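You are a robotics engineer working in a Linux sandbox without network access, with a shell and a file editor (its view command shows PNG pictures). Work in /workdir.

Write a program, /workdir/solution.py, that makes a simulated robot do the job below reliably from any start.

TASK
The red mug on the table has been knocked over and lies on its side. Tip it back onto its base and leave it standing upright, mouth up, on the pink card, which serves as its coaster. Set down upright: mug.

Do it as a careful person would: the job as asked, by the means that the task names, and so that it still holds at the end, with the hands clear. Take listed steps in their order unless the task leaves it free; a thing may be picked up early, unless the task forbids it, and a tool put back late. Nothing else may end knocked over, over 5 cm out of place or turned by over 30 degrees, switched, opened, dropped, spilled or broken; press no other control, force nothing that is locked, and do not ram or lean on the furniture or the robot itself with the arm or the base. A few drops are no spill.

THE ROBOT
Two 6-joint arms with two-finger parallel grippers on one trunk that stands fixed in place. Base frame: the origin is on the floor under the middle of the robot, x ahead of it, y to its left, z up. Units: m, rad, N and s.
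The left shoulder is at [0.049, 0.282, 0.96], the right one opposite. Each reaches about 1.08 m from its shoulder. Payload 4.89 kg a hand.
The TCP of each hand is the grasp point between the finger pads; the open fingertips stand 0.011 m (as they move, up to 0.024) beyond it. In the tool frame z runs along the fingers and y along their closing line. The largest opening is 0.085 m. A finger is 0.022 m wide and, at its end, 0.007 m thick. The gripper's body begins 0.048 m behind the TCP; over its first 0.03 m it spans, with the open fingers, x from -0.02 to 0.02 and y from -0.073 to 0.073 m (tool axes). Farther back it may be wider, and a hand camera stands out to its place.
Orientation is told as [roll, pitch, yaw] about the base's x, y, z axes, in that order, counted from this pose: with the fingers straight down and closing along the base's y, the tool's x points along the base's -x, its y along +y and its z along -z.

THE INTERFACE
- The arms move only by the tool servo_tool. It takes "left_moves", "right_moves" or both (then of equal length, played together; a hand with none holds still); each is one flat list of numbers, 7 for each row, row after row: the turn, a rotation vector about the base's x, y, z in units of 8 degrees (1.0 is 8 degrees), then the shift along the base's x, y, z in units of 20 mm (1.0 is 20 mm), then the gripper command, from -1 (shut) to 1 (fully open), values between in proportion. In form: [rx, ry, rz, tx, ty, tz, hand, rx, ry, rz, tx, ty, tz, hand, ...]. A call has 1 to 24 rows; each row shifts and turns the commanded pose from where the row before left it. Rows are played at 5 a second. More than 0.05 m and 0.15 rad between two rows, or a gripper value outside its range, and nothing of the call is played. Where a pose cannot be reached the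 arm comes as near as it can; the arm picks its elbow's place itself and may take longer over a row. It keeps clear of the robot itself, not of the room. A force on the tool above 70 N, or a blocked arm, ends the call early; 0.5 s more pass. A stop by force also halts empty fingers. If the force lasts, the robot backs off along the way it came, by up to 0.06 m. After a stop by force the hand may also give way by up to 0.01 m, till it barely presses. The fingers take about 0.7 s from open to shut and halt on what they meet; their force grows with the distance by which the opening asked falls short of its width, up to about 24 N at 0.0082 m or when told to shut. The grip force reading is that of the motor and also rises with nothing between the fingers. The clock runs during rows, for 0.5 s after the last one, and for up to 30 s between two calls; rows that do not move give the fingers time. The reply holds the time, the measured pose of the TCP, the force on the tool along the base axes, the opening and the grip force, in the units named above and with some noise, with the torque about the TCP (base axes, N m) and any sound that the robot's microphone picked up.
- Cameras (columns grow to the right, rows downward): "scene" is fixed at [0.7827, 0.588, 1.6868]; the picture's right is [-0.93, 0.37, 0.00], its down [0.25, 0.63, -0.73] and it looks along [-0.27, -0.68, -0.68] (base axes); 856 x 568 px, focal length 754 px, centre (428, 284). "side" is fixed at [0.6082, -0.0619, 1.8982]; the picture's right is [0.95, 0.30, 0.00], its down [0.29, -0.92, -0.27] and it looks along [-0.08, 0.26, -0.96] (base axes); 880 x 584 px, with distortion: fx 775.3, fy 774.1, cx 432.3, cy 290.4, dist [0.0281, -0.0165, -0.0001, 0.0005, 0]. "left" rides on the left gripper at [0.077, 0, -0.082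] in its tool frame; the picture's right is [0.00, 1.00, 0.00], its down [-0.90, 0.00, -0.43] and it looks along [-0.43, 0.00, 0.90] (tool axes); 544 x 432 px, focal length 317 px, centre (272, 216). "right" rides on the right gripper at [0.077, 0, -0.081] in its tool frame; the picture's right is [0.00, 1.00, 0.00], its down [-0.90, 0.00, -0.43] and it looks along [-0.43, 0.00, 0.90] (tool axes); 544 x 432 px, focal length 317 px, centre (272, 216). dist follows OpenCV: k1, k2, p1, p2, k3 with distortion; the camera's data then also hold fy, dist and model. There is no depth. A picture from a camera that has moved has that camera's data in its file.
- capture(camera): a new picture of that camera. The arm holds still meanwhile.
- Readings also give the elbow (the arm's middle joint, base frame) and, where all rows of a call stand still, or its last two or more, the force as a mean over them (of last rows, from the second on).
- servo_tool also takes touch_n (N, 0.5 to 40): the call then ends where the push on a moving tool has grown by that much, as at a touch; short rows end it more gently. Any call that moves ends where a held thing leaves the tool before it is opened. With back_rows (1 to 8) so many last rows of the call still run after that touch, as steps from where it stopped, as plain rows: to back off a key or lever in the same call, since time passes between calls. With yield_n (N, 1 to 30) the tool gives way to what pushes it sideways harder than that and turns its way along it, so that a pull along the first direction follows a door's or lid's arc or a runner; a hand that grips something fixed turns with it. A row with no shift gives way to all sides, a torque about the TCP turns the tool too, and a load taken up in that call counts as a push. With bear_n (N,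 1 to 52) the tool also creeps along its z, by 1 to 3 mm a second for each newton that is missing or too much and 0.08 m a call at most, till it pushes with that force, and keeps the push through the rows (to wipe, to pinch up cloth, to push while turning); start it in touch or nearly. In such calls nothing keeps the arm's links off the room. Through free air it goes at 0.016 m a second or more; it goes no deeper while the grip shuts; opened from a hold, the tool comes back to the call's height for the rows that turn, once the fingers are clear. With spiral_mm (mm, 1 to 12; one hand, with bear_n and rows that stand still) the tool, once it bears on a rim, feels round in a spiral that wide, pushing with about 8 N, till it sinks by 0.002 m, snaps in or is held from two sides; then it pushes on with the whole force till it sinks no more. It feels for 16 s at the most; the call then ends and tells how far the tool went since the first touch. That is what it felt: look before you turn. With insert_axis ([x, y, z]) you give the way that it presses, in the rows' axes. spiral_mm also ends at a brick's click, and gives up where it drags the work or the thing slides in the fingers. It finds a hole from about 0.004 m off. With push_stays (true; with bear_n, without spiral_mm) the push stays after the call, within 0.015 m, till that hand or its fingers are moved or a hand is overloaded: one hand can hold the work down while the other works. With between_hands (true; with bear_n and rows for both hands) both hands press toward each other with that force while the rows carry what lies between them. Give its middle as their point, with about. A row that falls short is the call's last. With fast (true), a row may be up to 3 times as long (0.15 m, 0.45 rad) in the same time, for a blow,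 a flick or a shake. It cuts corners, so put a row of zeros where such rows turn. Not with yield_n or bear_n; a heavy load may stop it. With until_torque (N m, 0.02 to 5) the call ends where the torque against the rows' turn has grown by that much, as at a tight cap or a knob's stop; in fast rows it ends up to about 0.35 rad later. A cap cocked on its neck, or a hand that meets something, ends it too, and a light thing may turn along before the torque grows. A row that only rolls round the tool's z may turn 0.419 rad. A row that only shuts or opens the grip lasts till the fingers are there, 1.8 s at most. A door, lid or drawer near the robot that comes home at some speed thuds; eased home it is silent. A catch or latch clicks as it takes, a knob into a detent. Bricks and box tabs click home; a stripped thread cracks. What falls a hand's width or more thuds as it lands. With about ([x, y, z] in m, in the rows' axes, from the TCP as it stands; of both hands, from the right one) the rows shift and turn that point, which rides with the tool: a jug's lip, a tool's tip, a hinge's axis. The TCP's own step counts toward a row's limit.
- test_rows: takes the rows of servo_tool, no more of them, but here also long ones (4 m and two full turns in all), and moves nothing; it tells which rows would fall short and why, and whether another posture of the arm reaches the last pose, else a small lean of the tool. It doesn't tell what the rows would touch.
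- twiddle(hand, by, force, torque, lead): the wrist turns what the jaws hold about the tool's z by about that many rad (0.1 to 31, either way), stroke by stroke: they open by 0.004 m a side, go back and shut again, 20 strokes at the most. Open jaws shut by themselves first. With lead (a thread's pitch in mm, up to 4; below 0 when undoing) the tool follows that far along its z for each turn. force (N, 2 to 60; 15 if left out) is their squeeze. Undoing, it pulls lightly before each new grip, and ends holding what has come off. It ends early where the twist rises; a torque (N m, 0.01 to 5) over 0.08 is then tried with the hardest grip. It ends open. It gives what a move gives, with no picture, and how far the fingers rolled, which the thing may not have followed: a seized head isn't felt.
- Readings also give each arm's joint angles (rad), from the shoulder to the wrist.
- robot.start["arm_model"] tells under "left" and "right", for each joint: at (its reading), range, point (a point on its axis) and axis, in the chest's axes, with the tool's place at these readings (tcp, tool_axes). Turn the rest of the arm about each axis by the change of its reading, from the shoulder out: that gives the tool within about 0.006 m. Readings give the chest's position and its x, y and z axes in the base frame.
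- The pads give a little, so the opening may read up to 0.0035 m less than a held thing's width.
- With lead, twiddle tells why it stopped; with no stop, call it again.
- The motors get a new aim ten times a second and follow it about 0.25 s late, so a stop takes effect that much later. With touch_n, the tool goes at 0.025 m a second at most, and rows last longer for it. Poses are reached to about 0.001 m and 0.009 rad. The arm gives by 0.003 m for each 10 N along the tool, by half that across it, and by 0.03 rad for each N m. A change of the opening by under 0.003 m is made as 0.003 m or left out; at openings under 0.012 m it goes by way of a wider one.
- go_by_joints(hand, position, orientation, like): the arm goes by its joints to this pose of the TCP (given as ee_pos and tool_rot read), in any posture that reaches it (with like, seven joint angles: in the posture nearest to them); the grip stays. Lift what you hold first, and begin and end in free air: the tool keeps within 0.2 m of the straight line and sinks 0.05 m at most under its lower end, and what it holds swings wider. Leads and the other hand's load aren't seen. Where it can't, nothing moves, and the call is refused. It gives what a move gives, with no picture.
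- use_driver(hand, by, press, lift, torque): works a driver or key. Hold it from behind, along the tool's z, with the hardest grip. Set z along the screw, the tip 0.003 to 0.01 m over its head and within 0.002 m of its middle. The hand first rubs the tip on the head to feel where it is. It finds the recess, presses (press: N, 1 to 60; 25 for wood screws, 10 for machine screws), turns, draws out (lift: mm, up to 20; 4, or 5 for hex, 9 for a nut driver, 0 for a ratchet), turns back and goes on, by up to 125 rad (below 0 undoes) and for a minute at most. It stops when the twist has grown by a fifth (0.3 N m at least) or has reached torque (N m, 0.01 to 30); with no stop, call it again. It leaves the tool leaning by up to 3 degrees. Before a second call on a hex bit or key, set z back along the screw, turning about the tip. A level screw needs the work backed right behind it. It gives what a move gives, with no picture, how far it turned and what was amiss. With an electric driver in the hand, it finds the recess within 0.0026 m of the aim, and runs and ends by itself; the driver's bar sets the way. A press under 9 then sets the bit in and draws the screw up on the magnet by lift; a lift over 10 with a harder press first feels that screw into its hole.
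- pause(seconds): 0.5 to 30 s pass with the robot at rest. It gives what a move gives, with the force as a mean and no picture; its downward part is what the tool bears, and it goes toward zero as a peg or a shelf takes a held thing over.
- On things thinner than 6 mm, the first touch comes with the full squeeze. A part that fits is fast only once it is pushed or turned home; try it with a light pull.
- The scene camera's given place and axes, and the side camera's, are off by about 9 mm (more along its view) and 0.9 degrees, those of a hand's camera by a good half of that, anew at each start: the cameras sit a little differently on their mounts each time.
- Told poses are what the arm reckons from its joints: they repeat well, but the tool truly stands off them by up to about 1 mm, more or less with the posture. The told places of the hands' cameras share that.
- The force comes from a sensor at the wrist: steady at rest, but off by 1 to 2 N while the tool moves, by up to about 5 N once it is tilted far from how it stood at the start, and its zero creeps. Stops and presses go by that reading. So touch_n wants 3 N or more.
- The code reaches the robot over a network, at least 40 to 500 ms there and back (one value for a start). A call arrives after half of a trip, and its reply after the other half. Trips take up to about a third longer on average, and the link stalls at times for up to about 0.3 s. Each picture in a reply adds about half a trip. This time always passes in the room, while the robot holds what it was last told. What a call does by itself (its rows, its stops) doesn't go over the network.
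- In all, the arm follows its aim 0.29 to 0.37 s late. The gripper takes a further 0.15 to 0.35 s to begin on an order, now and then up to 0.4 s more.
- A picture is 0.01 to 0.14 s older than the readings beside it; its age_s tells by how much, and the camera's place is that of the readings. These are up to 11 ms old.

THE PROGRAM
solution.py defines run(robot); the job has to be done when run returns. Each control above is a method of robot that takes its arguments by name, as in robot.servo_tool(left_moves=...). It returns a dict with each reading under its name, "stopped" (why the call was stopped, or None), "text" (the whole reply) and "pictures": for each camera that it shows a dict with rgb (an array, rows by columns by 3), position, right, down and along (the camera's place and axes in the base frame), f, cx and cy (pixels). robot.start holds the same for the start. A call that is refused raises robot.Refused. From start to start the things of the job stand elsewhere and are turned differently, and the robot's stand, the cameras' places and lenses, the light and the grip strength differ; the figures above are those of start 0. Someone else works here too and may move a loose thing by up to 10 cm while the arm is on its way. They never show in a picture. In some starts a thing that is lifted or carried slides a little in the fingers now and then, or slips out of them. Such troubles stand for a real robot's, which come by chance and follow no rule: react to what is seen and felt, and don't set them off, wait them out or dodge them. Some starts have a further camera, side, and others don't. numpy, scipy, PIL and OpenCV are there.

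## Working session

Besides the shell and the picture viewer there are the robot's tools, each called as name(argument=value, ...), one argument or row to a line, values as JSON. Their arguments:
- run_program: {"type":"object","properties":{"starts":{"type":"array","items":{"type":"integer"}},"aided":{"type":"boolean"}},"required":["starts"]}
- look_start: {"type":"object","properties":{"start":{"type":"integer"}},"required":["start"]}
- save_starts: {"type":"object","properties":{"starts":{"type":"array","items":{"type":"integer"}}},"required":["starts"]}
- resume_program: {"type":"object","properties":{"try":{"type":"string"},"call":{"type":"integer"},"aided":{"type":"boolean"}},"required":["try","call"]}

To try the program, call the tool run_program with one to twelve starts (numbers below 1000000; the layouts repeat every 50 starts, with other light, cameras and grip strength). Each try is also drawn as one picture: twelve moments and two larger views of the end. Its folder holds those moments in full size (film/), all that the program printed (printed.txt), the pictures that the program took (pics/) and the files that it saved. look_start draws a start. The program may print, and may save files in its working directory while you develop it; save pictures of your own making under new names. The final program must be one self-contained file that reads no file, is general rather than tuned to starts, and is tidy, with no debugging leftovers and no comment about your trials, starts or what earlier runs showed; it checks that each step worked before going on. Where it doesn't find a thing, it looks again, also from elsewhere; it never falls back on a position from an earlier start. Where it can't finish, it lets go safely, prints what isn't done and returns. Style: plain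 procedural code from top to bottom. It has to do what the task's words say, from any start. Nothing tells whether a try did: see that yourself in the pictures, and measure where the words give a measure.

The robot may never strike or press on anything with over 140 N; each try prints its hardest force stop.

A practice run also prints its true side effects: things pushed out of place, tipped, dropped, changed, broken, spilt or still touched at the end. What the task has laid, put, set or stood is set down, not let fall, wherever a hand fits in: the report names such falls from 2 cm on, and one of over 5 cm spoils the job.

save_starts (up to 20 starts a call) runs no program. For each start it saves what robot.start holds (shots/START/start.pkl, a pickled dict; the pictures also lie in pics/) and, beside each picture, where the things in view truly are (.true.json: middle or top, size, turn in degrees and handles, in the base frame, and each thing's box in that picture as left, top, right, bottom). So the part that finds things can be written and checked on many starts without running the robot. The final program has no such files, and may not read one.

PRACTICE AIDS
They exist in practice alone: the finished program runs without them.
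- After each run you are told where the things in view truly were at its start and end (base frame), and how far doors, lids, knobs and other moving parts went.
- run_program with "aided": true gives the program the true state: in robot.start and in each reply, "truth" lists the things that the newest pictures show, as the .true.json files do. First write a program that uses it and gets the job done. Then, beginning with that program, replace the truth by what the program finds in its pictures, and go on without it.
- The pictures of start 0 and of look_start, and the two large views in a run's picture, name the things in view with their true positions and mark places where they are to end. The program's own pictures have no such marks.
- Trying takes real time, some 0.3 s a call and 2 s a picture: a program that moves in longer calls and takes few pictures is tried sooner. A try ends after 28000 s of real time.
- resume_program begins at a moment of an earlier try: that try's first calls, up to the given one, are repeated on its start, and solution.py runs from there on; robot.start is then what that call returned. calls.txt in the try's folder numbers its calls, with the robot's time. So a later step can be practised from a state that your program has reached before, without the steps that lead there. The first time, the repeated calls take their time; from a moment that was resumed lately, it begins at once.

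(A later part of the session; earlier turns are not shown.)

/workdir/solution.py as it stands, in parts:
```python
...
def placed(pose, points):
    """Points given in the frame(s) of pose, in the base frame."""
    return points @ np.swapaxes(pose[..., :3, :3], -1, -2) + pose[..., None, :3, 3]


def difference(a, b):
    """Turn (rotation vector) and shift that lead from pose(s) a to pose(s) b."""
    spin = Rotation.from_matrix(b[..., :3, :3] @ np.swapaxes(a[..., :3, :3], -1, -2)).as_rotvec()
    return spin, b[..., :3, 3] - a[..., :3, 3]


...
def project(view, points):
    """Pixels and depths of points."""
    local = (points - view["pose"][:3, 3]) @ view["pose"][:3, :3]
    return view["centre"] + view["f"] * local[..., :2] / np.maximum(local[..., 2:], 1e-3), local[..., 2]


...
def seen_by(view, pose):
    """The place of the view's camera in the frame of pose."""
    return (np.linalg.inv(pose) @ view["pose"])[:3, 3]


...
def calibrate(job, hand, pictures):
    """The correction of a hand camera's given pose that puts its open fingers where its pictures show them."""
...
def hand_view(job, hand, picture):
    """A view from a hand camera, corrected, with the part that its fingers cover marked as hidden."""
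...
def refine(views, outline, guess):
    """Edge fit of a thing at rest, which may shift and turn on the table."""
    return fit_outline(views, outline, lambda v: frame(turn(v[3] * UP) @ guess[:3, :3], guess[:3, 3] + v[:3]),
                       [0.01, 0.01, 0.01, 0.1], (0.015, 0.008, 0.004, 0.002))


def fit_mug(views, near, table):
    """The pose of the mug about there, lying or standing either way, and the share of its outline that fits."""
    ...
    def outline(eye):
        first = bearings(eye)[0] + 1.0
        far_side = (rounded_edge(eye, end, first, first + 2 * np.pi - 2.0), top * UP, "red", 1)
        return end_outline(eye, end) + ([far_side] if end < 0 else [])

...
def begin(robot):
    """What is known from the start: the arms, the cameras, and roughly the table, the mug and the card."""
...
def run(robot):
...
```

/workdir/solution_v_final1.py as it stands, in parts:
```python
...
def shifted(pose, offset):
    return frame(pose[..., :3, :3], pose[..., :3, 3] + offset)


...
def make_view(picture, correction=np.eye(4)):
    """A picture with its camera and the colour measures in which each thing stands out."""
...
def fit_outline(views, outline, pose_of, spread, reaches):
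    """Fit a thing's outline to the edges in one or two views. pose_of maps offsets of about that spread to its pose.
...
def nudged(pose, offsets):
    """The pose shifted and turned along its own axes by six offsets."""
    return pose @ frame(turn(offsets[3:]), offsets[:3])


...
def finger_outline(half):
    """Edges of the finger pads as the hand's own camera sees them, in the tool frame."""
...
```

View /workdir/view/slips.png

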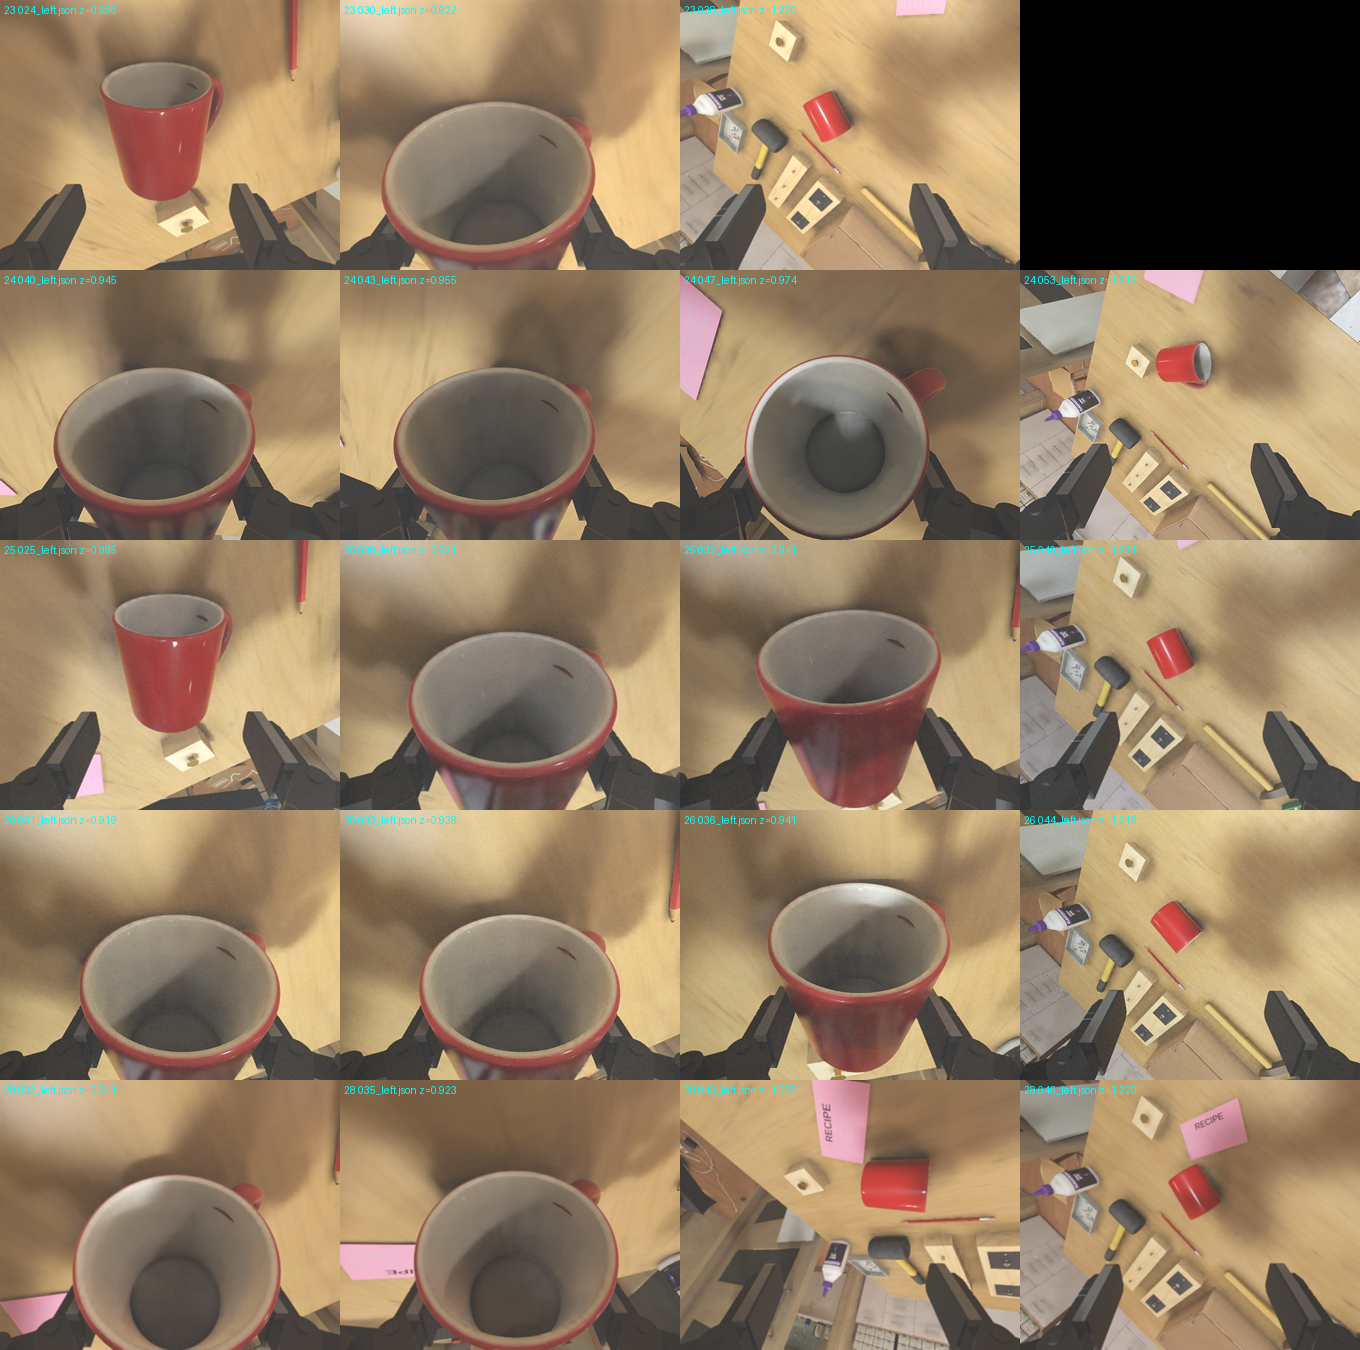

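run_program(
  starts=[32,33,34,35,36,37,38,39,40,41,42,43],
)

```text
start 32: the program ran to its end; ended at 109 s after 82 calls; force stops 0; side effects: none; picture: runs/016_start32/film.png
truly, at the start (base frame, m): mug middle [0.783, 0.019, 0.851], turned -73.0 degrees; job card top [0.462, 0.046, 0.822], turned 20.0 degrees; glue bottle middle [0.732, -0.329, 0.907], turned -145.0 degrees; pronged insert middle [0.615, -0.05, 0.856], slid to 0.0 (shut 0.0, open 0.009); leg block middle [0.615, -0.05, 0.835], turned 135.0 degrees
truly, at the end (base frame, m): mug middle [0.448, 0.057, 0.87], turned 129.0 degrees; job card top [0.462, 0.046, 0.822], turned 20.0 degrees; pronged insert middle [0.615, -0.05, 0.856], slid to 0.0 (shut 0.0, open 0.009); job card middle [0.462, 0.046, 0.821], turned -155.0 degrees; leg block middle [0.615, -0.05, 0.835], turned 135.0 degrees
truly, parts that move: pronged insert slides from 0 (shut) to 9 (open) mm: 0 at the start, 0 to 0 on the way, 0 at the end; third standing dowel slides from 0 (shut) to 12 (open) mm: 0 at the start, 0 to 0 on the way, 0 at the end; second standing dowel slides from 0 (shut) to 12 (open) mm: 0 at the start, 0 to 0 on the way, 0 at the end; second rail bolt slides from 0 (shut) to 6 (open) mm: 0 at the start, 0 to 0 on the way, 0 at the end
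The mug is as low as the hand can take it.
Done: the mug stands upright on the card, 4 mm from its middle.

start 33: the program ran to its end; ended at 120 s after 86 calls; force stops 0; side effects: none; picture: runs/016_start33/film.png
truly, at the start (base frame, m): mug middle [0.748, -0.016, 0.851], turned -73.0 degrees; job card top [0.384, -0.045, 0.822], turned -99.0 degrees; glue bottle middle [0.696, -0.364, 0.907], turned -145.0 degrees; pronged insert middle [0.58, -0.085, 0.856], slid to 0.0 (shut 0.0, open 0.009); leg block middle [0.58, -0.085, 0.835], turned 135.0 degrees
truly, at the end (base frame, m): mug middle [0.368, -0.036, 0.87], turned 150.0 degrees; job card top [0.384, -0.045, 0.822], turned -99.0 degrees; job card middle [0.384, -0.045, 0.821], turned 86.0 degrees; pronged insert middle [0.58, -0.085, 0.856], slid to 0.0 (shut 0.0, open 0.009); leg block middle [0.58, -0.085, 0.835], turned 135.0 degrees; glue bottle middle [0.696, -0.364, 0.907], turned -145.0 degrees
truly, parts that move: pronged insert slides from 0 (shut) to 9 (open) mm: 0 at the start, 0 to 0 on the way, 0 at the end; third standing dowel slides from 0 (shut) to 12 (open) mm: 0 at the start, 0 to 0 on the way, 0 at the end; second standing dowel slides from 0 (shut) to 12 (open) mm: 0 at the start, 0 to 0 on the way, 0 at the end; second rail bolt slides from 0 (shut) to 6 (open) mm: 0 at the start, 0 to 0 on the way, 0 at the end
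Done: the mug stands upright on the card, 1 mm from its middle.

start 34: the program ran to its end; ended at 91 s after 89 calls; force stops 0; side effects: none; picture: runs/016_start34/film.png
truly, at the start (base frame, m): mug middle [0.783, 0.019, 0.851], turned -73.0 degrees; job card top [0.36, 0.064, 0.822], turned -134.0 degrees
truly, at the end (base frame, m): mug middle [0.37, 0.077, 0.87], turned 50.0 degrees; job card top [0.36, 0.064, 0.822], turned -134.0 degrees; job card middle [0.36, 0.064, 0.821], turned 51.0 degrees; pronged insert middle [0.615, -0.05, 0.856], slid to 0.0 (shut 0.0, open 0.009); leg block middle [0.615, -0.05, 0.835], turned 135.0 degrees
truly, parts that move: pronged insert slides from 0 (shut) to 9 (open) mm: 0 at the start, 0 to 0 on the way, 0 at the end; third standing dowel slides from 0 (shut) to 12 (open) mm: 0 at the start, 0 to 0 on the way, 0 at the end; second rail bolt slides from 0 (shut) to 6 (open) mm: 0 at the start, 0 to 0 on the way, 0 at the end
Done: the mug stands upright on the card, 2 mm from its middle.

start 35: the program ran to its end; ended at 127 s after 106 calls; force stops 0; side effects: none; picture: runs/016_start35/film.png
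truly, at the start (base frame, m): mug middle [0.748, 0.055, 0.851], turned -73.0 degrees; job card top [0.5, 0.183, 0.822], turned 73.0 degrees; pronged insert middle [0.58, -0.014, 0.856], slid to 0.0 (shut 0.0, open 0.009); leg block middle [0.58, -0.014, 0.835], turned 135.0 degrees; glue bottle middle [0.696, -0.293, 0.907], turned -145.0 degrees
truly, at the end (base frame, m): mug middle [0.494, 0.201, 0.87], turned 100.0 degrees; pronged insert middle [0.58, -0.014, 0.856], slid to 0.0 (shut 0.0, open 0.009); leg block middle [0.58, -0.014, 0.835], turned 135.0 degrees; job card middle [0.5, 0.183, 0.821], turned -102.0 degrees
truly, parts that move: pronged insert slides from 0 (shut) to 9 (open) mm: 0 at the start, 0 to 0 on the way, 0 at the end; third standing dowel slides from 0 (shut) to 12 (open) mm: 0 at the start, 0 to 0 on the way, 0 at the end; second standing dowel slides from 0 (shut) to 12 (open) mm: 0 at the start, 0 to 0 on the way, 0 at the end; second rail bolt slides from 0 (shut) to 6 (open) mm: 0 at the start, 0 to 0 on the way, 0 at the end
Done: the mug stands upright on the card, 4 mm from its middle.

start 36: the program ran to its end; ended at 101 s after 77 calls; force stops 0; side effects: none; picture: runs/016_start36/film.png
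truly, at the start (base frame, m): mug middle [0.748, 0.055, 0.851], turned -73.0 degrees; job card top [0.402, 0.115, 0.822], turned -85.0 degrees; job card middle [0.402, 0.115, 0.821], turned 100.0 degrees; pronged insert middle [0.58, -0.014, 0.856], slid to 0.0 (shut 0.0, open 0.009)
truly, at the end (base frame, m): mug middle [0.413, 0.128, 0.87], turned 49.0 degrees; job card top [0.402, 0.115, 0.822], turned -85.0 degrees; pronged insert middle [0.58, -0.014, 0.856], slid to 0.0 (shut 0.0, open 0.009); job card middle [0.402, 0.115, 0.821], turned 100.0 degrees; leg block middle [0.58, -0.014, 0.835], turned 135.0 degrees
truly, parts that move: pronged insert slides from 0 (shut) to 9 (open) mm: 0 at the start, 0 to 0 on the way, 0 at the end; third standing dowel slides from 0 (shut) to 12 (open) mm: 0 at the start, 0 to 0 on the way, 0 at the end; second rail bolt slides from 0 (shut) to 6 (open) mm: 0 at the start, 0 to 0 on the way, 0 at the end
Done: the mug stands upright on the card, 1 mm from its middle.

start 37: the program ran to its end; ended at 91 s after 74 calls; force stops 0; side effects: none; picture: runs/016_start37/film.png
truly, at the start (base frame, m): mug middle [0.748, -0.016, 0.851], turned -73.0 degrees; job card top [0.513, 0.029, 0.822], turned -82.0 degrees; pronged insert middle [0.58, -0.085, 0.856], slid to 0.0 (shut 0.0, open 0.009); glue bottle middle [0.696, -0.364, 0.907], turned -145.0 degrees; leg block middle [0.58, -0.085, 0.835], turned 135.0 degrees
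truly, at the end (base frame, m): mug middle [0.496, 0.037, 0.87], turned 149.0 degrees; job card top [0.513, 0.029, 0.822], turned -82.0 degrees; pronged insert middle [0.58, -0.085, 0.856], slid to 0.0 (shut 0.0, open 0.009); leg block middle [0.58, -0.085, 0.835], turned 135.0 degrees; job card middle [0.513, 0.029, 0.821], turned 103.0 degrees; glue bottle middle [0.696, -0.364, 0.907], turned -145.0 degrees
truly, parts that move: pronged insert slides from 0 (shut) to 9 (open) mm: 0 at the start, 0 to 0 on the way, 0 at the end; third standing dowel slides from 0 (shut) to 12 (open) mm: 0 at the start, 0 to 0 on the way, 0 at the end; second standing dowel slides from 0 (shut) to 12 (open) mm: 0 at the start, 0 to 0 on the way, 0 at the end; second rail bolt slides from 0 (shut) to 6 (open) mm: 0 at the start, 0 to 0 on the way, 0 at the end
Done: the mug stands upright on the card, 2 mm from its middle.

start 38: the program ran to its end; ended at 95 s after 86 calls; force stops 0; side effects: none; picture: runs/016_start38/film.png
truly, at the start (base frame, m): mug middle [0.819, 0.055, 0.851], turned -73.0 degrees; job card top [0.45, 0.152, 0.822], turned 54.0 degrees; pronged insert middle [0.651, -0.014, 0.856], slid to 0.0 (shut 0.0, open 0.009); leg block middle [0.651, -0.014, 0.835], turned 135.0 degrees
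truly, at the end (base frame, m): mug middle [0.44, 0.169, 0.87], turned 120.0 degrees; job card top [0.451, 0.152, 0.822], turned 54.0 degrees; job card middle [0.451, 0.152, 0.821], turned -121.0 degrees; pronged insert middle [0.651, -0.014, 0.856], slid to 0.0 (shut 0.0, open 0.009); leg block middle [0.651, -0.014, 0.835], turned 135.0 degrees
truly, parts that move: pronged insert slides from 0 (shut) to 9 (open) mm: 0 at the start, 0 to 0 on the way, 0 at the end; third standing dowel slides from 0 (shut) to 12 (open) mm: 0 at the start, 0 to 0 on the way, 0 at the end; second standing dowel slides from 0 (shut) to 12 (open) mm: 0 at the start, 0 to 0 on the way, 0 at the end; second rail bolt slides from 0 (shut) to 6 (open) mm: 0 at the start, 0 to 0 on the way, 0 at the end
Done: the mug stands upright on the card, 2 mm from its middle.

start 39: the program ran to its end; ended at 94 s after 98 calls; force stops 0; side effects: none; picture: runs/016_start39/film.png
truly, at the start (base frame, m): mug middle [0.783, 0.09, 0.851], turned -73.0 degrees; job card top [0.478, 0.013, 0.822], turned -50.0 degrees; glue bottle middle [0.732, -0.258, 0.907], turned -145.0 degrees
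truly, at the end (base frame, m): mug middle [0.46, 0.011, 0.87], turned 179.0 degrees; job card top [0.478, 0.013, 0.822], turned -50.0 degrees; job card middle [0.478, 0.013, 0.821], turned 135.0 degrees; pronged insert middle [0.615, 0.021, 0.856], slid to 0.0 (shut 0.0, open 0.009); leg block middle [0.615, 0.021, 0.835], turned 135.0 degrees; glue bottle middle [0.732, -0.258, 0.907], turned -145.0 degrees
truly, parts that move: pronged insert slides from 0 (shut) to 9 (open) mm: 0 at the start, 0 to 0 on the way, 0 at the end; third standing dowel slides from 0 (shut) to 12 (open) mm: 0 at the start, 0 to 0 on the way, 0 at the end; second standing dowel slides from 0 (shut) to 12 (open) mm: 0 at the start, 0 to 0 on the way, 0 at the end; second rail bolt slides from 0 (shut) to 6 (open) mm: 0 at the start, 0 to 0 on the way, 0 at the end
Done: the mug stands upright on the card, 3 mm from its middle.

start 40: the program ran to its end; ended at 613 s after 352 calls; force stops 0; side effects: none; picture: runs/016_start40/film.png
truly, at the start (base frame, m): mug middle [0.748, 0.055, 0.851], turned -73.0 degrees; job card top [0.607, 0.132, 0.822], turned -26.0 degrees
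truly, at the end (base frame, m): mug middle [0.748, 0.055, 0.851], turned -73.0 degrees; job card top [0.607, 0.132, 0.822], turned -26.0 degrees; pronged insert middle [0.58, -0.014, 0.856], slid to 0.0 (shut 0.0, open 0.009); leg block middle [0.58, -0.014, 0.835], turned 135.0 degrees; job card middle [0.607, 0.132, 0.821], turned 159.0 degrees; glue bottle middle [0.696, -0.293, 0.907], turned -145.0 degrees
truly, parts that move: pronged insert slides from 0 (shut) to 9 (open) mm: 0 at the start, 0 to 0 on the way, 0 at the end; third standing dowel slides from 0 (shut) to 12 (open) mm: 0 at the start, 0 to 0 on the way, 0 at the end; second standing dowel slides from 0 (shut) to 12 (open) mm: 0 at the start, 0 to 0 on the way, 0 at the end; second rail bolt slides from 0 (shut) to 6 (open) mm: 0 at the start, 0 to 0 on the way, 0 at the end
The mug is no longer where it was.
The mug is no longer where it was.
The mug is no longer where it was.
The mug is no longer where it was.
The mug is no longer where it was.
The mug is no longer where it was.
The mug is no longer where it was.
The mug is no longer where it was.
The mug is no longer where it was.
The mug is no longer where it was.
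The mug is no longer where it was.
The mug is no longer where it was.
The mug is no longer where it was.
The mug is no longer where it was.
The mug is no longer where it was.
The mug is no longer where it was.
Not done: the mug is not upright and is 149 mm from the middle of the card.

start 41: the program ran to its end; ended at 96 s after 77 calls; force stops 0; side effects: none; picture: runs/016_start41/film.png
truly, at the start (base frame, m): mug middle [0.783, 0.019, 0.851], turned -73.0 degrees; job card top [0.53, 0.127, 0.822], turned -152.0 degrees; pronged insert middle [0.615, -0.05, 0.856], slid to 0.0 (shut 0.0, open 0.009); leg block middle [0.615, -0.05, 0.835], turned 135.0 degrees
truly, at the end (base frame, m): mug middle [0.519, 0.148, 0.87], turned 109.0 degrees; job card top [0.53, 0.127, 0.822], turned -152.0 degrees; pronged insert middle [0.615, -0.05, 0.856], slid to 0.0 (shut 0.0, open 0.009); leg block middle [0.615, -0.05, 0.835], turned 135.0 degrees; job card middle [0.53, 0.127, 0.821], turned 33.0 degrees
truly, parts that move: pronged insert slides from 0 (shut) to 9 (open) mm: 0 at the start, 0 to 0 on the way, 0 at the end; third standing dowel slides from 0 (shut) to 12 (open) mm: 0 at the start, 0 to 0 on the way, 0 at the end; second standing dowel slides from 0 (shut) to 12 (open) mm: 0 at the start, 0 to 0 on the way, 0 at the end
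Done: the mug stands upright on the card, 5 mm from its middle.

start 42: the program ran to its end; ended at 92 s after 77 calls; force stops 0; side effects: none; picture: runs/016_start42/film.png
truly, at the start (base frame, m): mug middle [0.748, -0.016, 0.851], turned -73.0 degrees; job card top [0.519, 0.136, 0.822], turned 90.0 degrees; job card middle [0.519, 0.136, 0.821], turned -85.0 degrees
truly, at the end (base frame, m): mug middle [0.517, 0.154, 0.87], turned 89.0 degrees; job card top [0.519, 0.136, 0.822], turned 90.0 degrees; pronged insert middle [0.58, -0.085, 0.856], slid to 0.0 (shut 0.0, open 0.009); leg block middle [0.58, -0.085, 0.835], turned 135.0 degrees; job card middle [0.519, 0.136, 0.821], turned -85.0 degrees
truly, parts that move: pronged insert slides from 0 (shut) to 9 (open) mm: 0 at the start, 0 to 0 on the way, 0 at the end; third standing dowel slides from 0 (shut) to 12 (open) mm: 0 at the start, 0 to 0 on the way, 0 at the end; second standing dowel slides from 0 (shut) to 12 (open) mm: 0 at the start, 0 to 0 on the way, 0 at the end; second rail bolt slides from 0 (shut) to 6 (open) mm: 0 at the start, 0 to 0 on the way, 0 at the end; fourth bottom nail slides from 0 (shut) to 12 (open) mm: 0 at the start, 0 to 0 on the way, 0 at the end
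Done: the mug stands upright on the card, 3 mm from its middle.

start 43: the program ran to its end; ended at 87 s after 74 calls; force stops 0; side effects: none; picture: runs/016_start43/film.png
truly, at the start (base frame, m): mug middle [0.748, -0.016, 0.851], turned -73.0 degrees; job card top [0.506, 0.036, 0.822], turned -57.0 degrees
truly, at the end (base frame, m): mug middle [0.492, 0.05, 0.87], turned 129.0 degrees; job card top [0.506, 0.036, 0.822], turned -57.0 degrees; pronged insert middle [0.58, -0.085, 0.856], slid to 0.0 (shut 0.0, open 0.009); leg block middle [0.58, -0.085, 0.835], turned 135.0 degrees; job card middle [0.506, 0.036, 0.821], turned 128.0 degrees; glue bottle middle [0.696, -0.364, 0.907], turned -145.0 degrees
truly, parts that move: pronged insert slides from 0 (shut) to 9 (open) mm: 0 at the start, 0 to 0 on the way, 0 at the end; third standing dowel slides from 0 (shut) to 12 (open) mm: 0 at the start, 0 to 0 on the way, 0 at the end; second standing dowel slides from 0 (shut) to 12 (open) mm: 0 at the start, 0 to 0 on the way, 0 at the end; second rail bolt slides from 0 (shut) to 6 (open) mm: 0 at the start, 0 to 0 on the way, 0 at the end
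Done: the mug stands upright on the card, 2 mm from its middle.
```

```bash
cd /workdir && ls runs/016_start40/pics | grep png | head -40 | tr '\n' ' '; sed -n 1,45p runs/016_start40/calls.txt | tr '\n' ';'; cat runs/016_start40/pics/002_*.json; cat src/dev_log.py; cat ev.py
```

```text
000_left.png 000_right.png 000_scene.png 000_side.png 002_right.png 005_right.png 007_left.png 009_left.png 012_left.png 015_left.png 017_right.png 019_right.png 025_left.png 029_left.png 031_left.png 034_right.png 036_right.png 039_left.png 041_left.png 043_right.png 046_right.png 051_left.png 055_left.png 058_left.png 060_right.png 063_right.png 065_left.png 067_left.png 070_right.png 072_right.png 078_left.png 082_left.png 084_left.png 086_right.png 089_right.png 091_left.png 093_left.png 096_right.png 098_right.png 103_left.png 1 3.5 s servo_tool;2 3.8 s capture;3 5.5 s servo_tool;4 5.7 s capture;5 8.5 s servo_tool;6 8.8 s capture;7 10.5 s servo_tool;8 10.7 s capture;9 13.8 s servo_tool;10 14.1 s capture;11 15.9 s servo_tool;12 16.0 s capture;13 18.6 s servo_tool;14 18.8 s capture;15 20.5 s servo_tool;16 20.7 s capture;17 25.2 s servo_tool;18 29.0 s servo_tool;19 32.9 s servo_tool;20 33.1 s capture;21 37.0 s servo_tool;22 40.9 s servo_tool;23 41.1 s capture;24 42.8 s servo_tool;25 43.0 s capture;26 46.2 s servo_tool;27 46.4 s capture;28 48.1 s servo_tool;29 48.3 s capture;30 51.2 s servo_tool;31 51.4 s capture;32 53.2 s servo_tool;33 53.4 s capture;34 55.9 s servo_tool;35 56.1 s capture;36 57.9 s servo_tool;37 58.1 s capture;38 62.6 s servo_tool;39 66.6 s servo_tool;40 70.5 s servo_tool;41 70.8 s capture;42 74.8 s servo_tool;43 78.7 s servo_tool;44 78.9 s capture;45 80.6 s servo_tool;{"position": [0.6211, -0.1914, 1.2404], "right": [-0.1455, 0.8857, 0.4409], "down": [0.9167, -0.0469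, 0.3968], "along": [0.3721, 0.4619, -0.8051], "f": 316.9, "cx": 272.0, "cy": 216.0, "age_s": 0.081}

import pickle, time
_run, _held = run, fit_held_mug
EVENTS = []
class Proxy:
    def __init__(self, robot):
        self.robot, self.start, self.Refused = robot, robot.start, robot.Refused
    def __getattr__(self, name):
        def call(**kw):
            r = getattr(self.robot, name)(**kw)
            EVENTS.append((name, {k: v for k, v in kw.items() if 'moves' not in k}, [k for k in kw if 'moves' in k], {k: v for k, v in r.items() if k != 'pictures'}))
            return r
        return call
NOW = {}
def fit_held_mug(view, expected):
    pose = _held(view, expected)
    EVENTS.append(('held', pose, expected, tool_pose(NOW['job'], NOW['hand'])))
    return pose
_present_grip = present_grip
def present_grip(job, hand, grip):
    NOW.update(job=job, hand=hand)
    return _present_grip(job, hand, grip)
_plan_move, _find, _make_plan = plan_move, find, make_plan
def plan_move(job, mug, goals, costs, held=None):
    plan = _plan_move(job, mug, goals, costs, held)
    EVENTS.append(('plan', plan, mug, held))
    return plan
def find(job, thing, hint, mug=None):
    out = _find(job, thing, hint, mug)
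    EVENTS.append(('find', thing, out[0], job['table']))
    return out
def make_plan(job, mug, card):
    n = len(EVENTS)
    plan = _make_plan(job, mug, card)
    EVENTS.insert(n, ('map', {k: v for k, v in job.items() if k not in ('robot', 'reading')}, mug, card))
    return plan
_refine = refine
def refine(views, outline, guess):
    out = _refine(views, outline, guess)
    EVENTS.append(('refine', outline.__name__, len(views), out[1], out[0]))
    return out
def run(robot):
    try:
        _run(Proxy(robot))
    finally:
        pickle.dump(EVENTS, open('events.pkl', 'wb'))
import sys, pickle, numpy as np
from scipy.spatial.transform import Rotation as R
np.set_printoptions(precision=4, suppress=True, linewidth=200)
def show(run, lo=0, hi=999):
    E=pickle.load(open(f'runs/{run}/events.pkl','rb')); n=0
    for e in E:
        if e[0] in('servo_tool','pause','capture','go_by_joints'):
            n+=1
        if not lo<=n<=hi: continue
        if e[0]=='servo_tool':
            h=e[2][0].split('_')[0]; r=e[3]
            t=[x for x in r.get('truth',[]) if x.get('name')=='mug']
            print(n,f"{r['time_s']:.1f}",h[0],np.round(r[h+'_ee_pos'],3),'F',np.round(r[h+'_contact_force'],1),'T',np.round(r[h+'_torque'],2),'w',r[h+'_gripper_width'],'g',r[h+'_grasp_force'],e[1] or '',(r['stopped'] or '')[-60:], [s for s in r['text'].split('\n') if 'sound' in s.lower()] or '')
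        elif e[0]=='held':
            if e[1] is None: print('   held None'); continue
            g=np.linalg.inv(e[1]); m=e[3]@e[1]
            print('   held: tcp in mug',np.round(g[:3,3]*1000,1),'slant %.1f'%np.degrees(np.arcsin(-g[2,2])),'mug',np.round(m[:3,3],3),'tilt %.1f'%np.degrees(np.arccos(m[2,2])))
        elif e[0]=='find': print('   find',e[1],None if e[2] is None else (e[2][:3,3],'up %.2f'%e[2][2,2]),'table %.4f'%e[3])
        elif e[0]=='plan':
            p=e[1]
            if p is None: print('   plan None')
            else:
                g=p['grip']; print('   plan',p['hand'],'slant %.0f'%np.degrees(np.arcsin(-g[2,2])),'az %.0f'%np.degrees(np.arctan2(-g[1,2],-g[0,2])),'tcp',np.round(g[:3,3]*1000,1),'goal',p['goal'][:3,3],'up %.2f'%p['goal'][2,2],'held' if e[3] else '')
if __name__=='__main__': show(sys.argv[1],*map(int,sys.argv[2:]))
```

save_starts(
  starts=[40,32,35],
)

```text
shots/40: start.pkl, pics/000_scene.true.json, pics/000_right.true.json, pics/000_left.true.json, pics/000_side.true.json
shots/32: start.pkl, pics/000_scene.true.json, pics/000_right.true.json, pics/000_left.true.json, pics/000_side.true.json
shots/35: start.pkl, pics/000_scene.true.json, pics/000_right.true.json, pics/000_left.true.json, pics/000_side.true.json
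```

View /workdir/runs/016_start40/film.png

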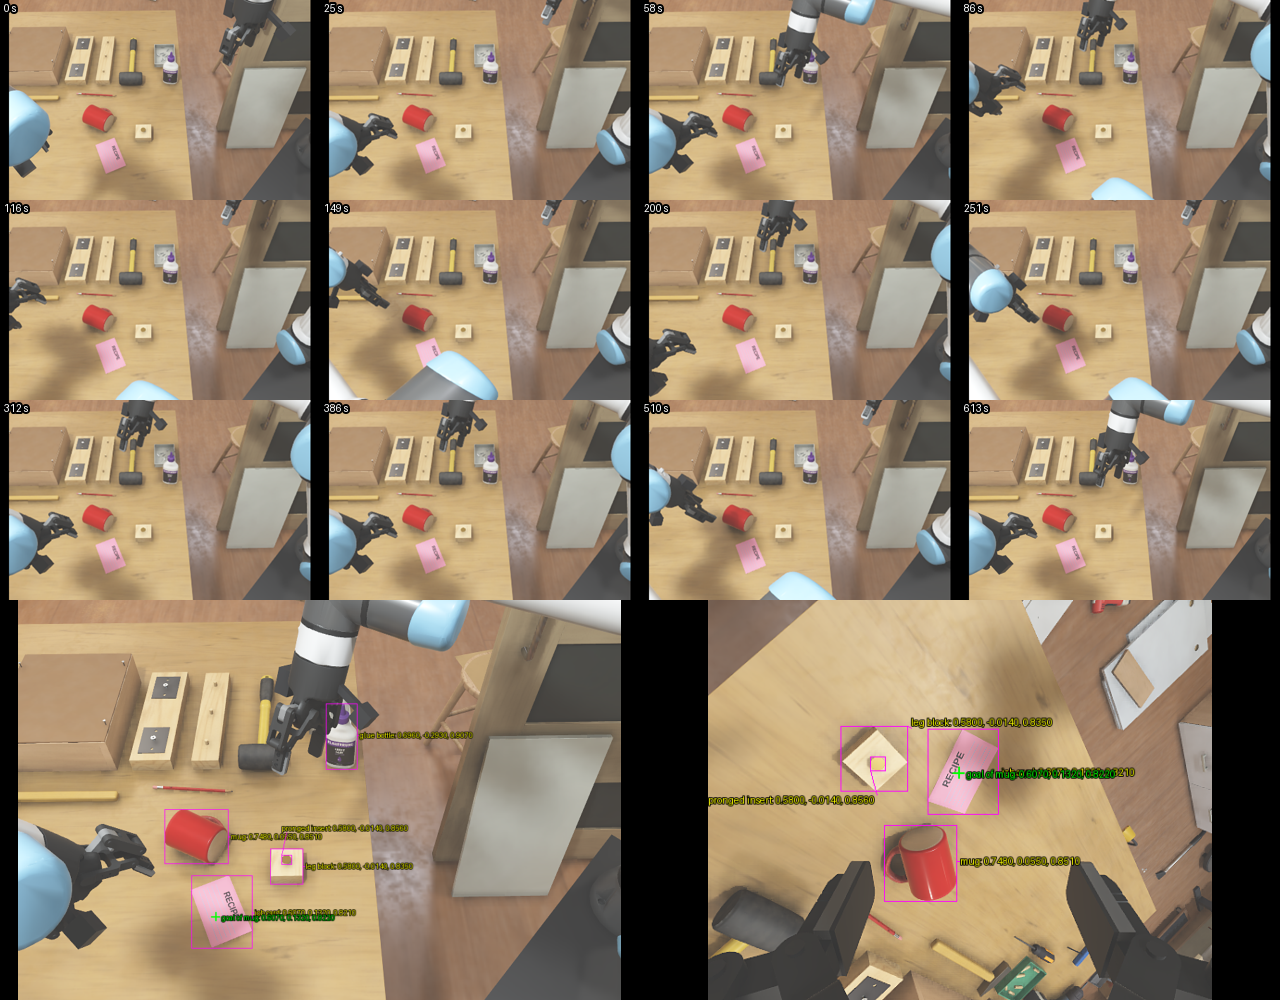

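```bash
cd /workdir && cat > replay.py <<'EOF'
import sys, glob, json, pickle, numpy as np, cv2
from PIL import Image
import solution as S
np.set_printoptions(precision=4, suppress=True, linewidth=200)
def load(f):
    p=json.load(open(f)); p['rgb']=np.array(Image.open(f.replace('.json','.png')).convert('RGB')); p['file']=f; return p
class R: pass
def setup(run):
    s=int(run.split('start')[1]); r=R(); r.start=pickle.load(open(f'shots/{s}/start.pkl','rb'))
    job,mh,ch=S.begin(r)
    pics=[load(f) for f in sorted(glob.glob(f'runs/{run}/pics/*.json')) if '/000_' not in f]
    return job,mh,ch,pics
def hand_of(p): return p['file'].split('_')[-1][:-5]
def draw(view,rgb,pose,outline=S.mug_outline,scale=2):
    im=cv2.resize(np.ascontiguousarray(rgb),None,fx=scale,fy=scale,interpolation=cv2.INTER_CUBIC)
    for c in outline(S.seen_by(view,pose)):
        for p in S.project(view,S.placed(pose,c[0]))[0]:
            cv2.circle(im,tuple(np.round((p+.5)*scale-.5).astype(int).tolist()),1,(0,255,255),-1)
    return im
if __name__=='__main__':
    job,mh,ch,pics=setup(sys.argv[1]); print(job['table'],mh,ch)
    views=[]; ims=[]
    for a,b in (pics[0:2],pics[2:4]):
        h=hand_of(a); corr,share=S.calibrate(job,h,[job['robot'].start['pictures'][h],b,a]); job['corrections'][h]=corr
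        print(h,'cal share',share,'shift',corr[:3,3]*1000,'rot',np.degrees(S.Rotation.from_matrix(corr[:3,:3]).as_rotvec()))
        views.append(S.hand_view(job,h,b))
    mug,share=S.fit_mug(views,mh,job['table']); print('mug',share,'\n',mug)
    for v,p in zip(views,(pics[1],pics[3])): ims.append(draw(v,p['rgb'],mug))
    p=pics[8]; v=S.hand_view(job,hand_of(p),p); seen,share=S.refine([v],S.mug_outline,mug)
    print(p['file'],share,S.difference(mug,seen))
    ims+= [draw(v,p['rgb'],mug),draw(v,p['rgb'],seen)]
    Image.fromarray(np.vstack([np.hstack(ims[:2]),np.hstack(ims[2:])])).resize((1632,1296)).save('view/m.png')
EOF
python replay.py 016_start40
```

```text
0.8400000000000003 [0.7413 0.0686 0.8781] [0.5977 0.1265 0.84  ]
right cal share 0.961054058028761 shift [ -3.2538  -3.8937 -10.4972] rot [ 0.0162 -0.1859 -0.0999]
left cal share 0.6158580305308773 shift [ 8.9314  1.7018 -0.6198] rot [ 0.0071 -1.0563 -0.5585]
mug 0.8135563829958363 
 [[ 0.2872 -0.1165  0.9508  0.7364]
 [-0.8435  0.4395  0.3086  0.0652]
 [-0.4538 -0.8907  0.028   0.8701]
 [ 0.      0.      0.      1.    ]]
runs/016_start40/pics/025_left.json 0.721883462708244 (array([-0.    ,  0.    , -0.0215]), array([ 0.0165,  0.0148, -0.0039]))
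```

View /workdir/view/m.png

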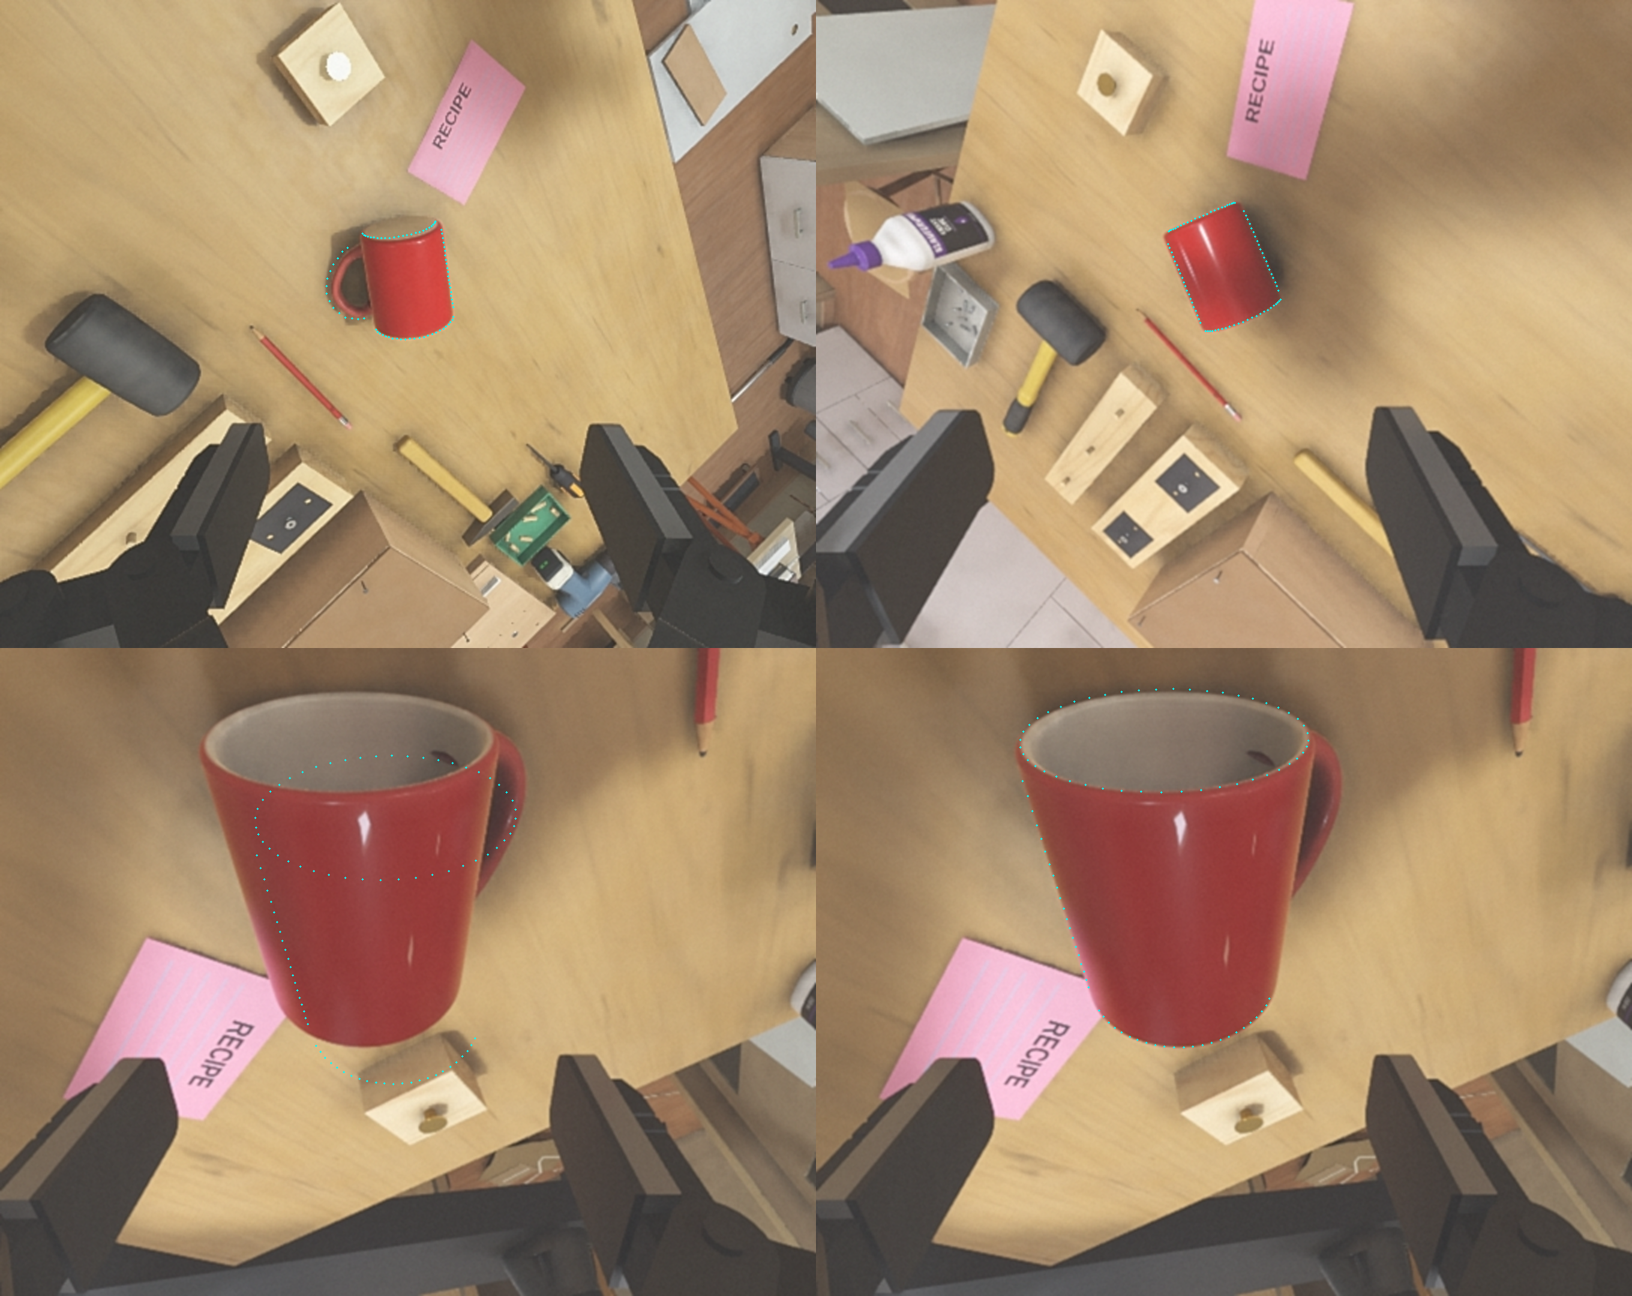

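```bash
cd /workdir && cat > t_cal.py <<'EOF'
from replay import *
import itertools, time
job,mh,ch,pics=setup('016_start40')
h='left'; P=[job['robot'].start['pictures'][h]]+[p for p in pics[:4] if hand_of(p)==h]
view=S.make_view(P[0]); view['pose']=job['mounts'][h]; view['dark']=np.mean([S.make_view(p)['dark'] for p in P],0)
curves=S.finger_outline(0.0853/2)
corr,share=S.calibrate(job,h,P)
img=np.mean([p['rgb'] for p in P],0).astype(np.uint8)
a=draw(view,img,np.eye(4),lambda e:curves); b=draw(dict(view,pose=view['pose']@corr),img,np.eye(4),lambda e:curves)
fits=[]
for off in itertools.product((-0.012,-0.006,0,0.006,0.012),repeat=3):
    guess=S.shifted(np.eye(4),view['pose'][:3,:3]@off)
    pose,sh=S.fit_outline([view],lambda e:curves,lambda v:S.nudged(guess,v),[0.003]*3+[0.002]*3,(0.005,0.003,0.0015))
    c=np.linalg.inv(pose@view['pose'])@view['pose']; fits.append((sh,off,c))
fits.sort(key=lambda f:-f[0])
for sh,off,c in fits[:12]: print(round(sh,3),off,c[:3,3]*1000,np.degrees(S.Rotation.from_matrix(c[:3,:3]).as_rotvec()))
c=draw(dict(view,pose=view['pose']@fits[0][2]),img,np.eye(4),lambda e:curves)
Image.fromarray(np.vstack([a[460:],b[460:],c[460:]])).save('view/m.png')
EOF
time python t_cal.py; ls shots | wc -l; ls shots | sort -n | tr '\n' ' '
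```

```text
0.95 (-0.012, 0, -0.006) [10.6332  3.1418 10.8369] [ 0.05   -0.1007  0.3271]
0.949 (-0.012, -0.006, 0) [10.6254  3.1386 10.8403] [ 0.05   -0.0982  0.3231]
0.949 (-0.012, 0, -0.012) [10.6188  3.134  10.8475] [ 0.0493 -0.0968  0.3195]
0.949 (-0.012, -0.006, -0.012) [10.6342  3.141  10.8458] [ 0.0492 -0.1023  0.3264]
0.948 (-0.006, -0.006, -0.006) [10.609   3.1453 10.8361] [ 0.0494 -0.0928  0.3167]
0.948 (-0.012, -0.006, -0.006) [10.6038  3.1328 10.8416] [ 0.0503 -0.0914  0.3135]
0.947 (-0.006, 0, -0.012) [10.582   3.1257 10.8459] [ 0.0496 -0.0836  0.3061]
0.947 (-0.012, 0.006, -0.006) [10.6662  3.1403 10.8416] [ 0.0475 -0.1127  0.3345]
0.947 (-0.012, 0, 0) [10.5909  3.128  10.8345] [ 0.0507 -0.0862  0.3085]
0.945 (-0.012, 0.006, -0.012) [10.6277  3.1516 10.8185] [ 0.0481 -0.0996  0.3195]
0.944 (-0.006, -0.006, -0.012) [10.595   3.1351 10.8474] [ 0.0487 -0.0895  0.3101]
0.847 (-0.012, 0.006, 0) [10.0811  2.9133 11.0535] [0.0655 0.0328 0.0439]
23
0 1 2 3 4 5 6 7 8 9 10 11 12 13 14 15 16 17 18 19 32 35 40 
real	0m4.481s
user	0m4.590s
sys	0m0.096s
```

View /workdir/view/m.png

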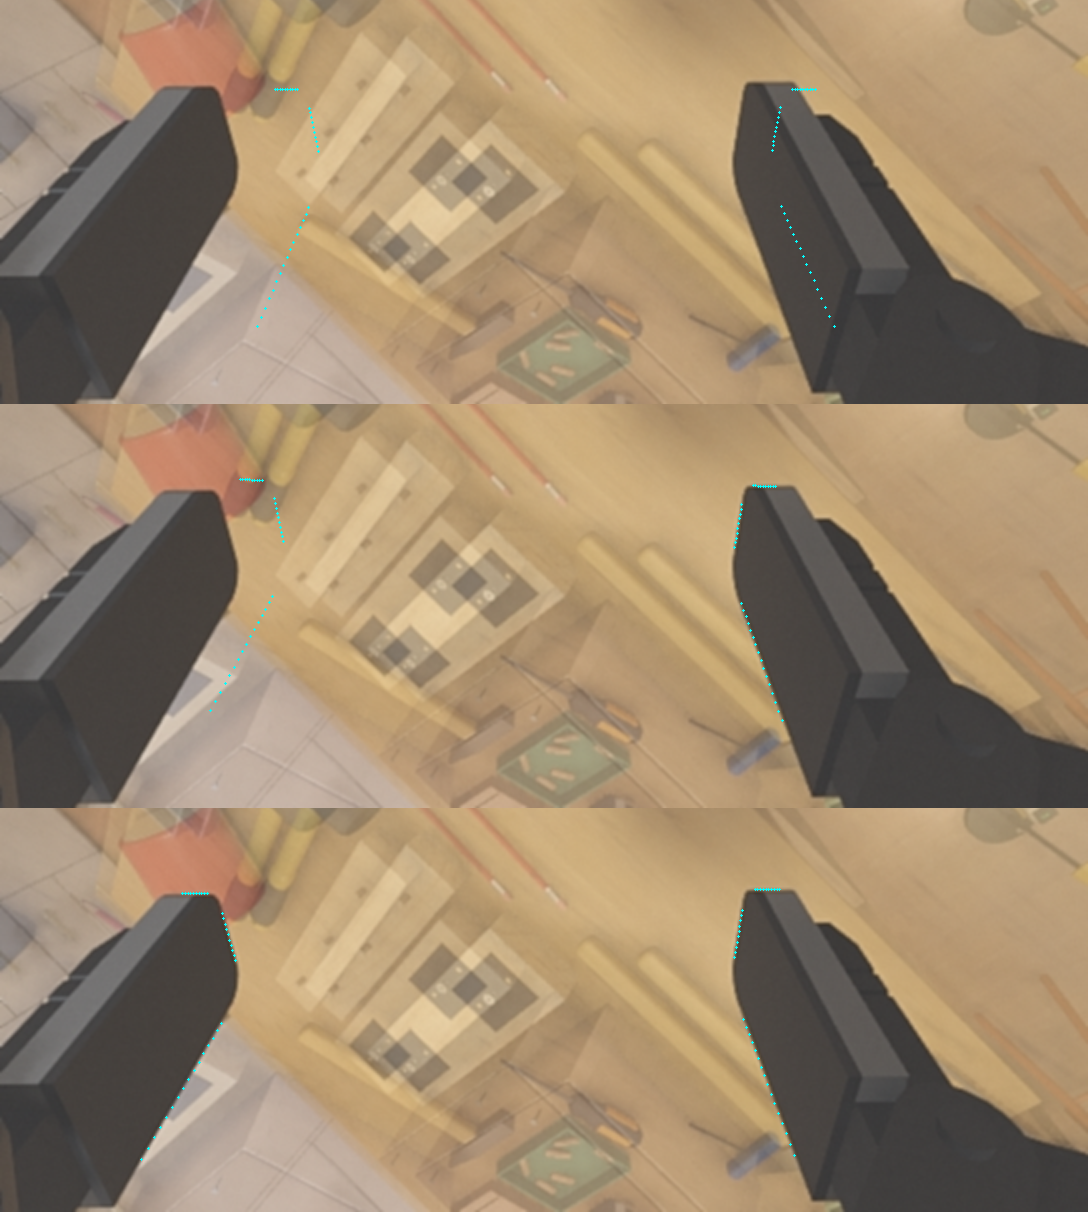

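save_starts(
  starts=[20,21,22,23,24,25,26,27,28,29,30,31,33,34,36,37,38,39,41,42],
)

```text
shots/20: start.pkl, pics/000_scene.true.json, pics/000_right.true.json, pics/000_left.true.json, pics/000_side.true.json
shots/21: start.pkl, pics/000_scene.true.json, pics/000_right.true.json, pics/000_left.true.json, pics/000_side.true.json
shots/22: start.pkl, pics/000_scene.true.json, pics/000_right.true.json, pics/000_left.true.json, pics/000_side.true.json
shots/23: start.pkl, pics/000_scene.true.json, pics/000_right.true.json, pics/000_left.true.json, pics/000_side.true.json
shots/24: start.pkl, pics/000_scene.true.json, pics/000_right.true.json, pics/000_left.true.json, pics/000_side.true.json
shots/25: start.pkl, pics/000_scene.true.json, pics/000_right.true.json, pics/000_left.true.json, pics/000_side.true.json
shots/26: start.pkl, pics/000_scene.true.json, pics/000_right.true.json, pics/000_left.true.json, pics/000_side.true.json
shots/27: start.pkl, pics/000_scene.true.json, pics/000_right.true.json, pics/000_left.true.json, pics/000_side.true.json
shots/28: start.pkl, pics/000_scene.true.json, pics/000_right.true.json, pics/000_left.true.json, pics/000_side.true.json
shots/29: start.pkl, pics/000_scene.true.json, pics/000_right.true.json, pics/000_left.true.json, pics/000_side.true.json
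shots/30: start.pkl, pics/000_scene.true.json, pics/000_right.true.json, pics/000_left.true.json, pics/000_side.true.json
shots/31: start.pkl, pics/000_scene.true.json, pics/000_right.true.json, pics/000_left.true.json, pics/000_side.true.json
shots/33: start.pkl, pics/000_scene.true.json, pics/000_right.true.json, pics/000_left.true.json, pics/000_side.true.json
shots/34: start.pkl, pics/000_scene.true.json, pics/000_right.true.json, pics/000_left.true.json, pics/000_side.true.json
shots/36: start.pkl, pics/000_scene.true.json, pics/000_right.true.json, pics/000_left.true.json, pics/000_side.true.json
shots/37: start.pkl, pics/000_scene.true.json, pics/000_right.true.json, pics/000_left.true.json, pics/000_side.true.json
shots/38: start.pkl, pics/000_scene.true.json, pics/000_right.true.json, pics/000_left.true.json, pics/000_side.true.json
shots/39: start.pkl, pics/000_scene.true.json, pics/000_right.true.json, pics/000_left.true.json, pics/000_side.true.json
shots/41: start.pkl, pics/000_scene.true.json, pics/000_right.true.json, pics/000_left.true.json, pics/000_side.true.json
shots/42: start.pkl, pics/000_scene.true.json, pics/000_right.true.json, pics/000_left.true.json, pics/000_side.true.json
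```

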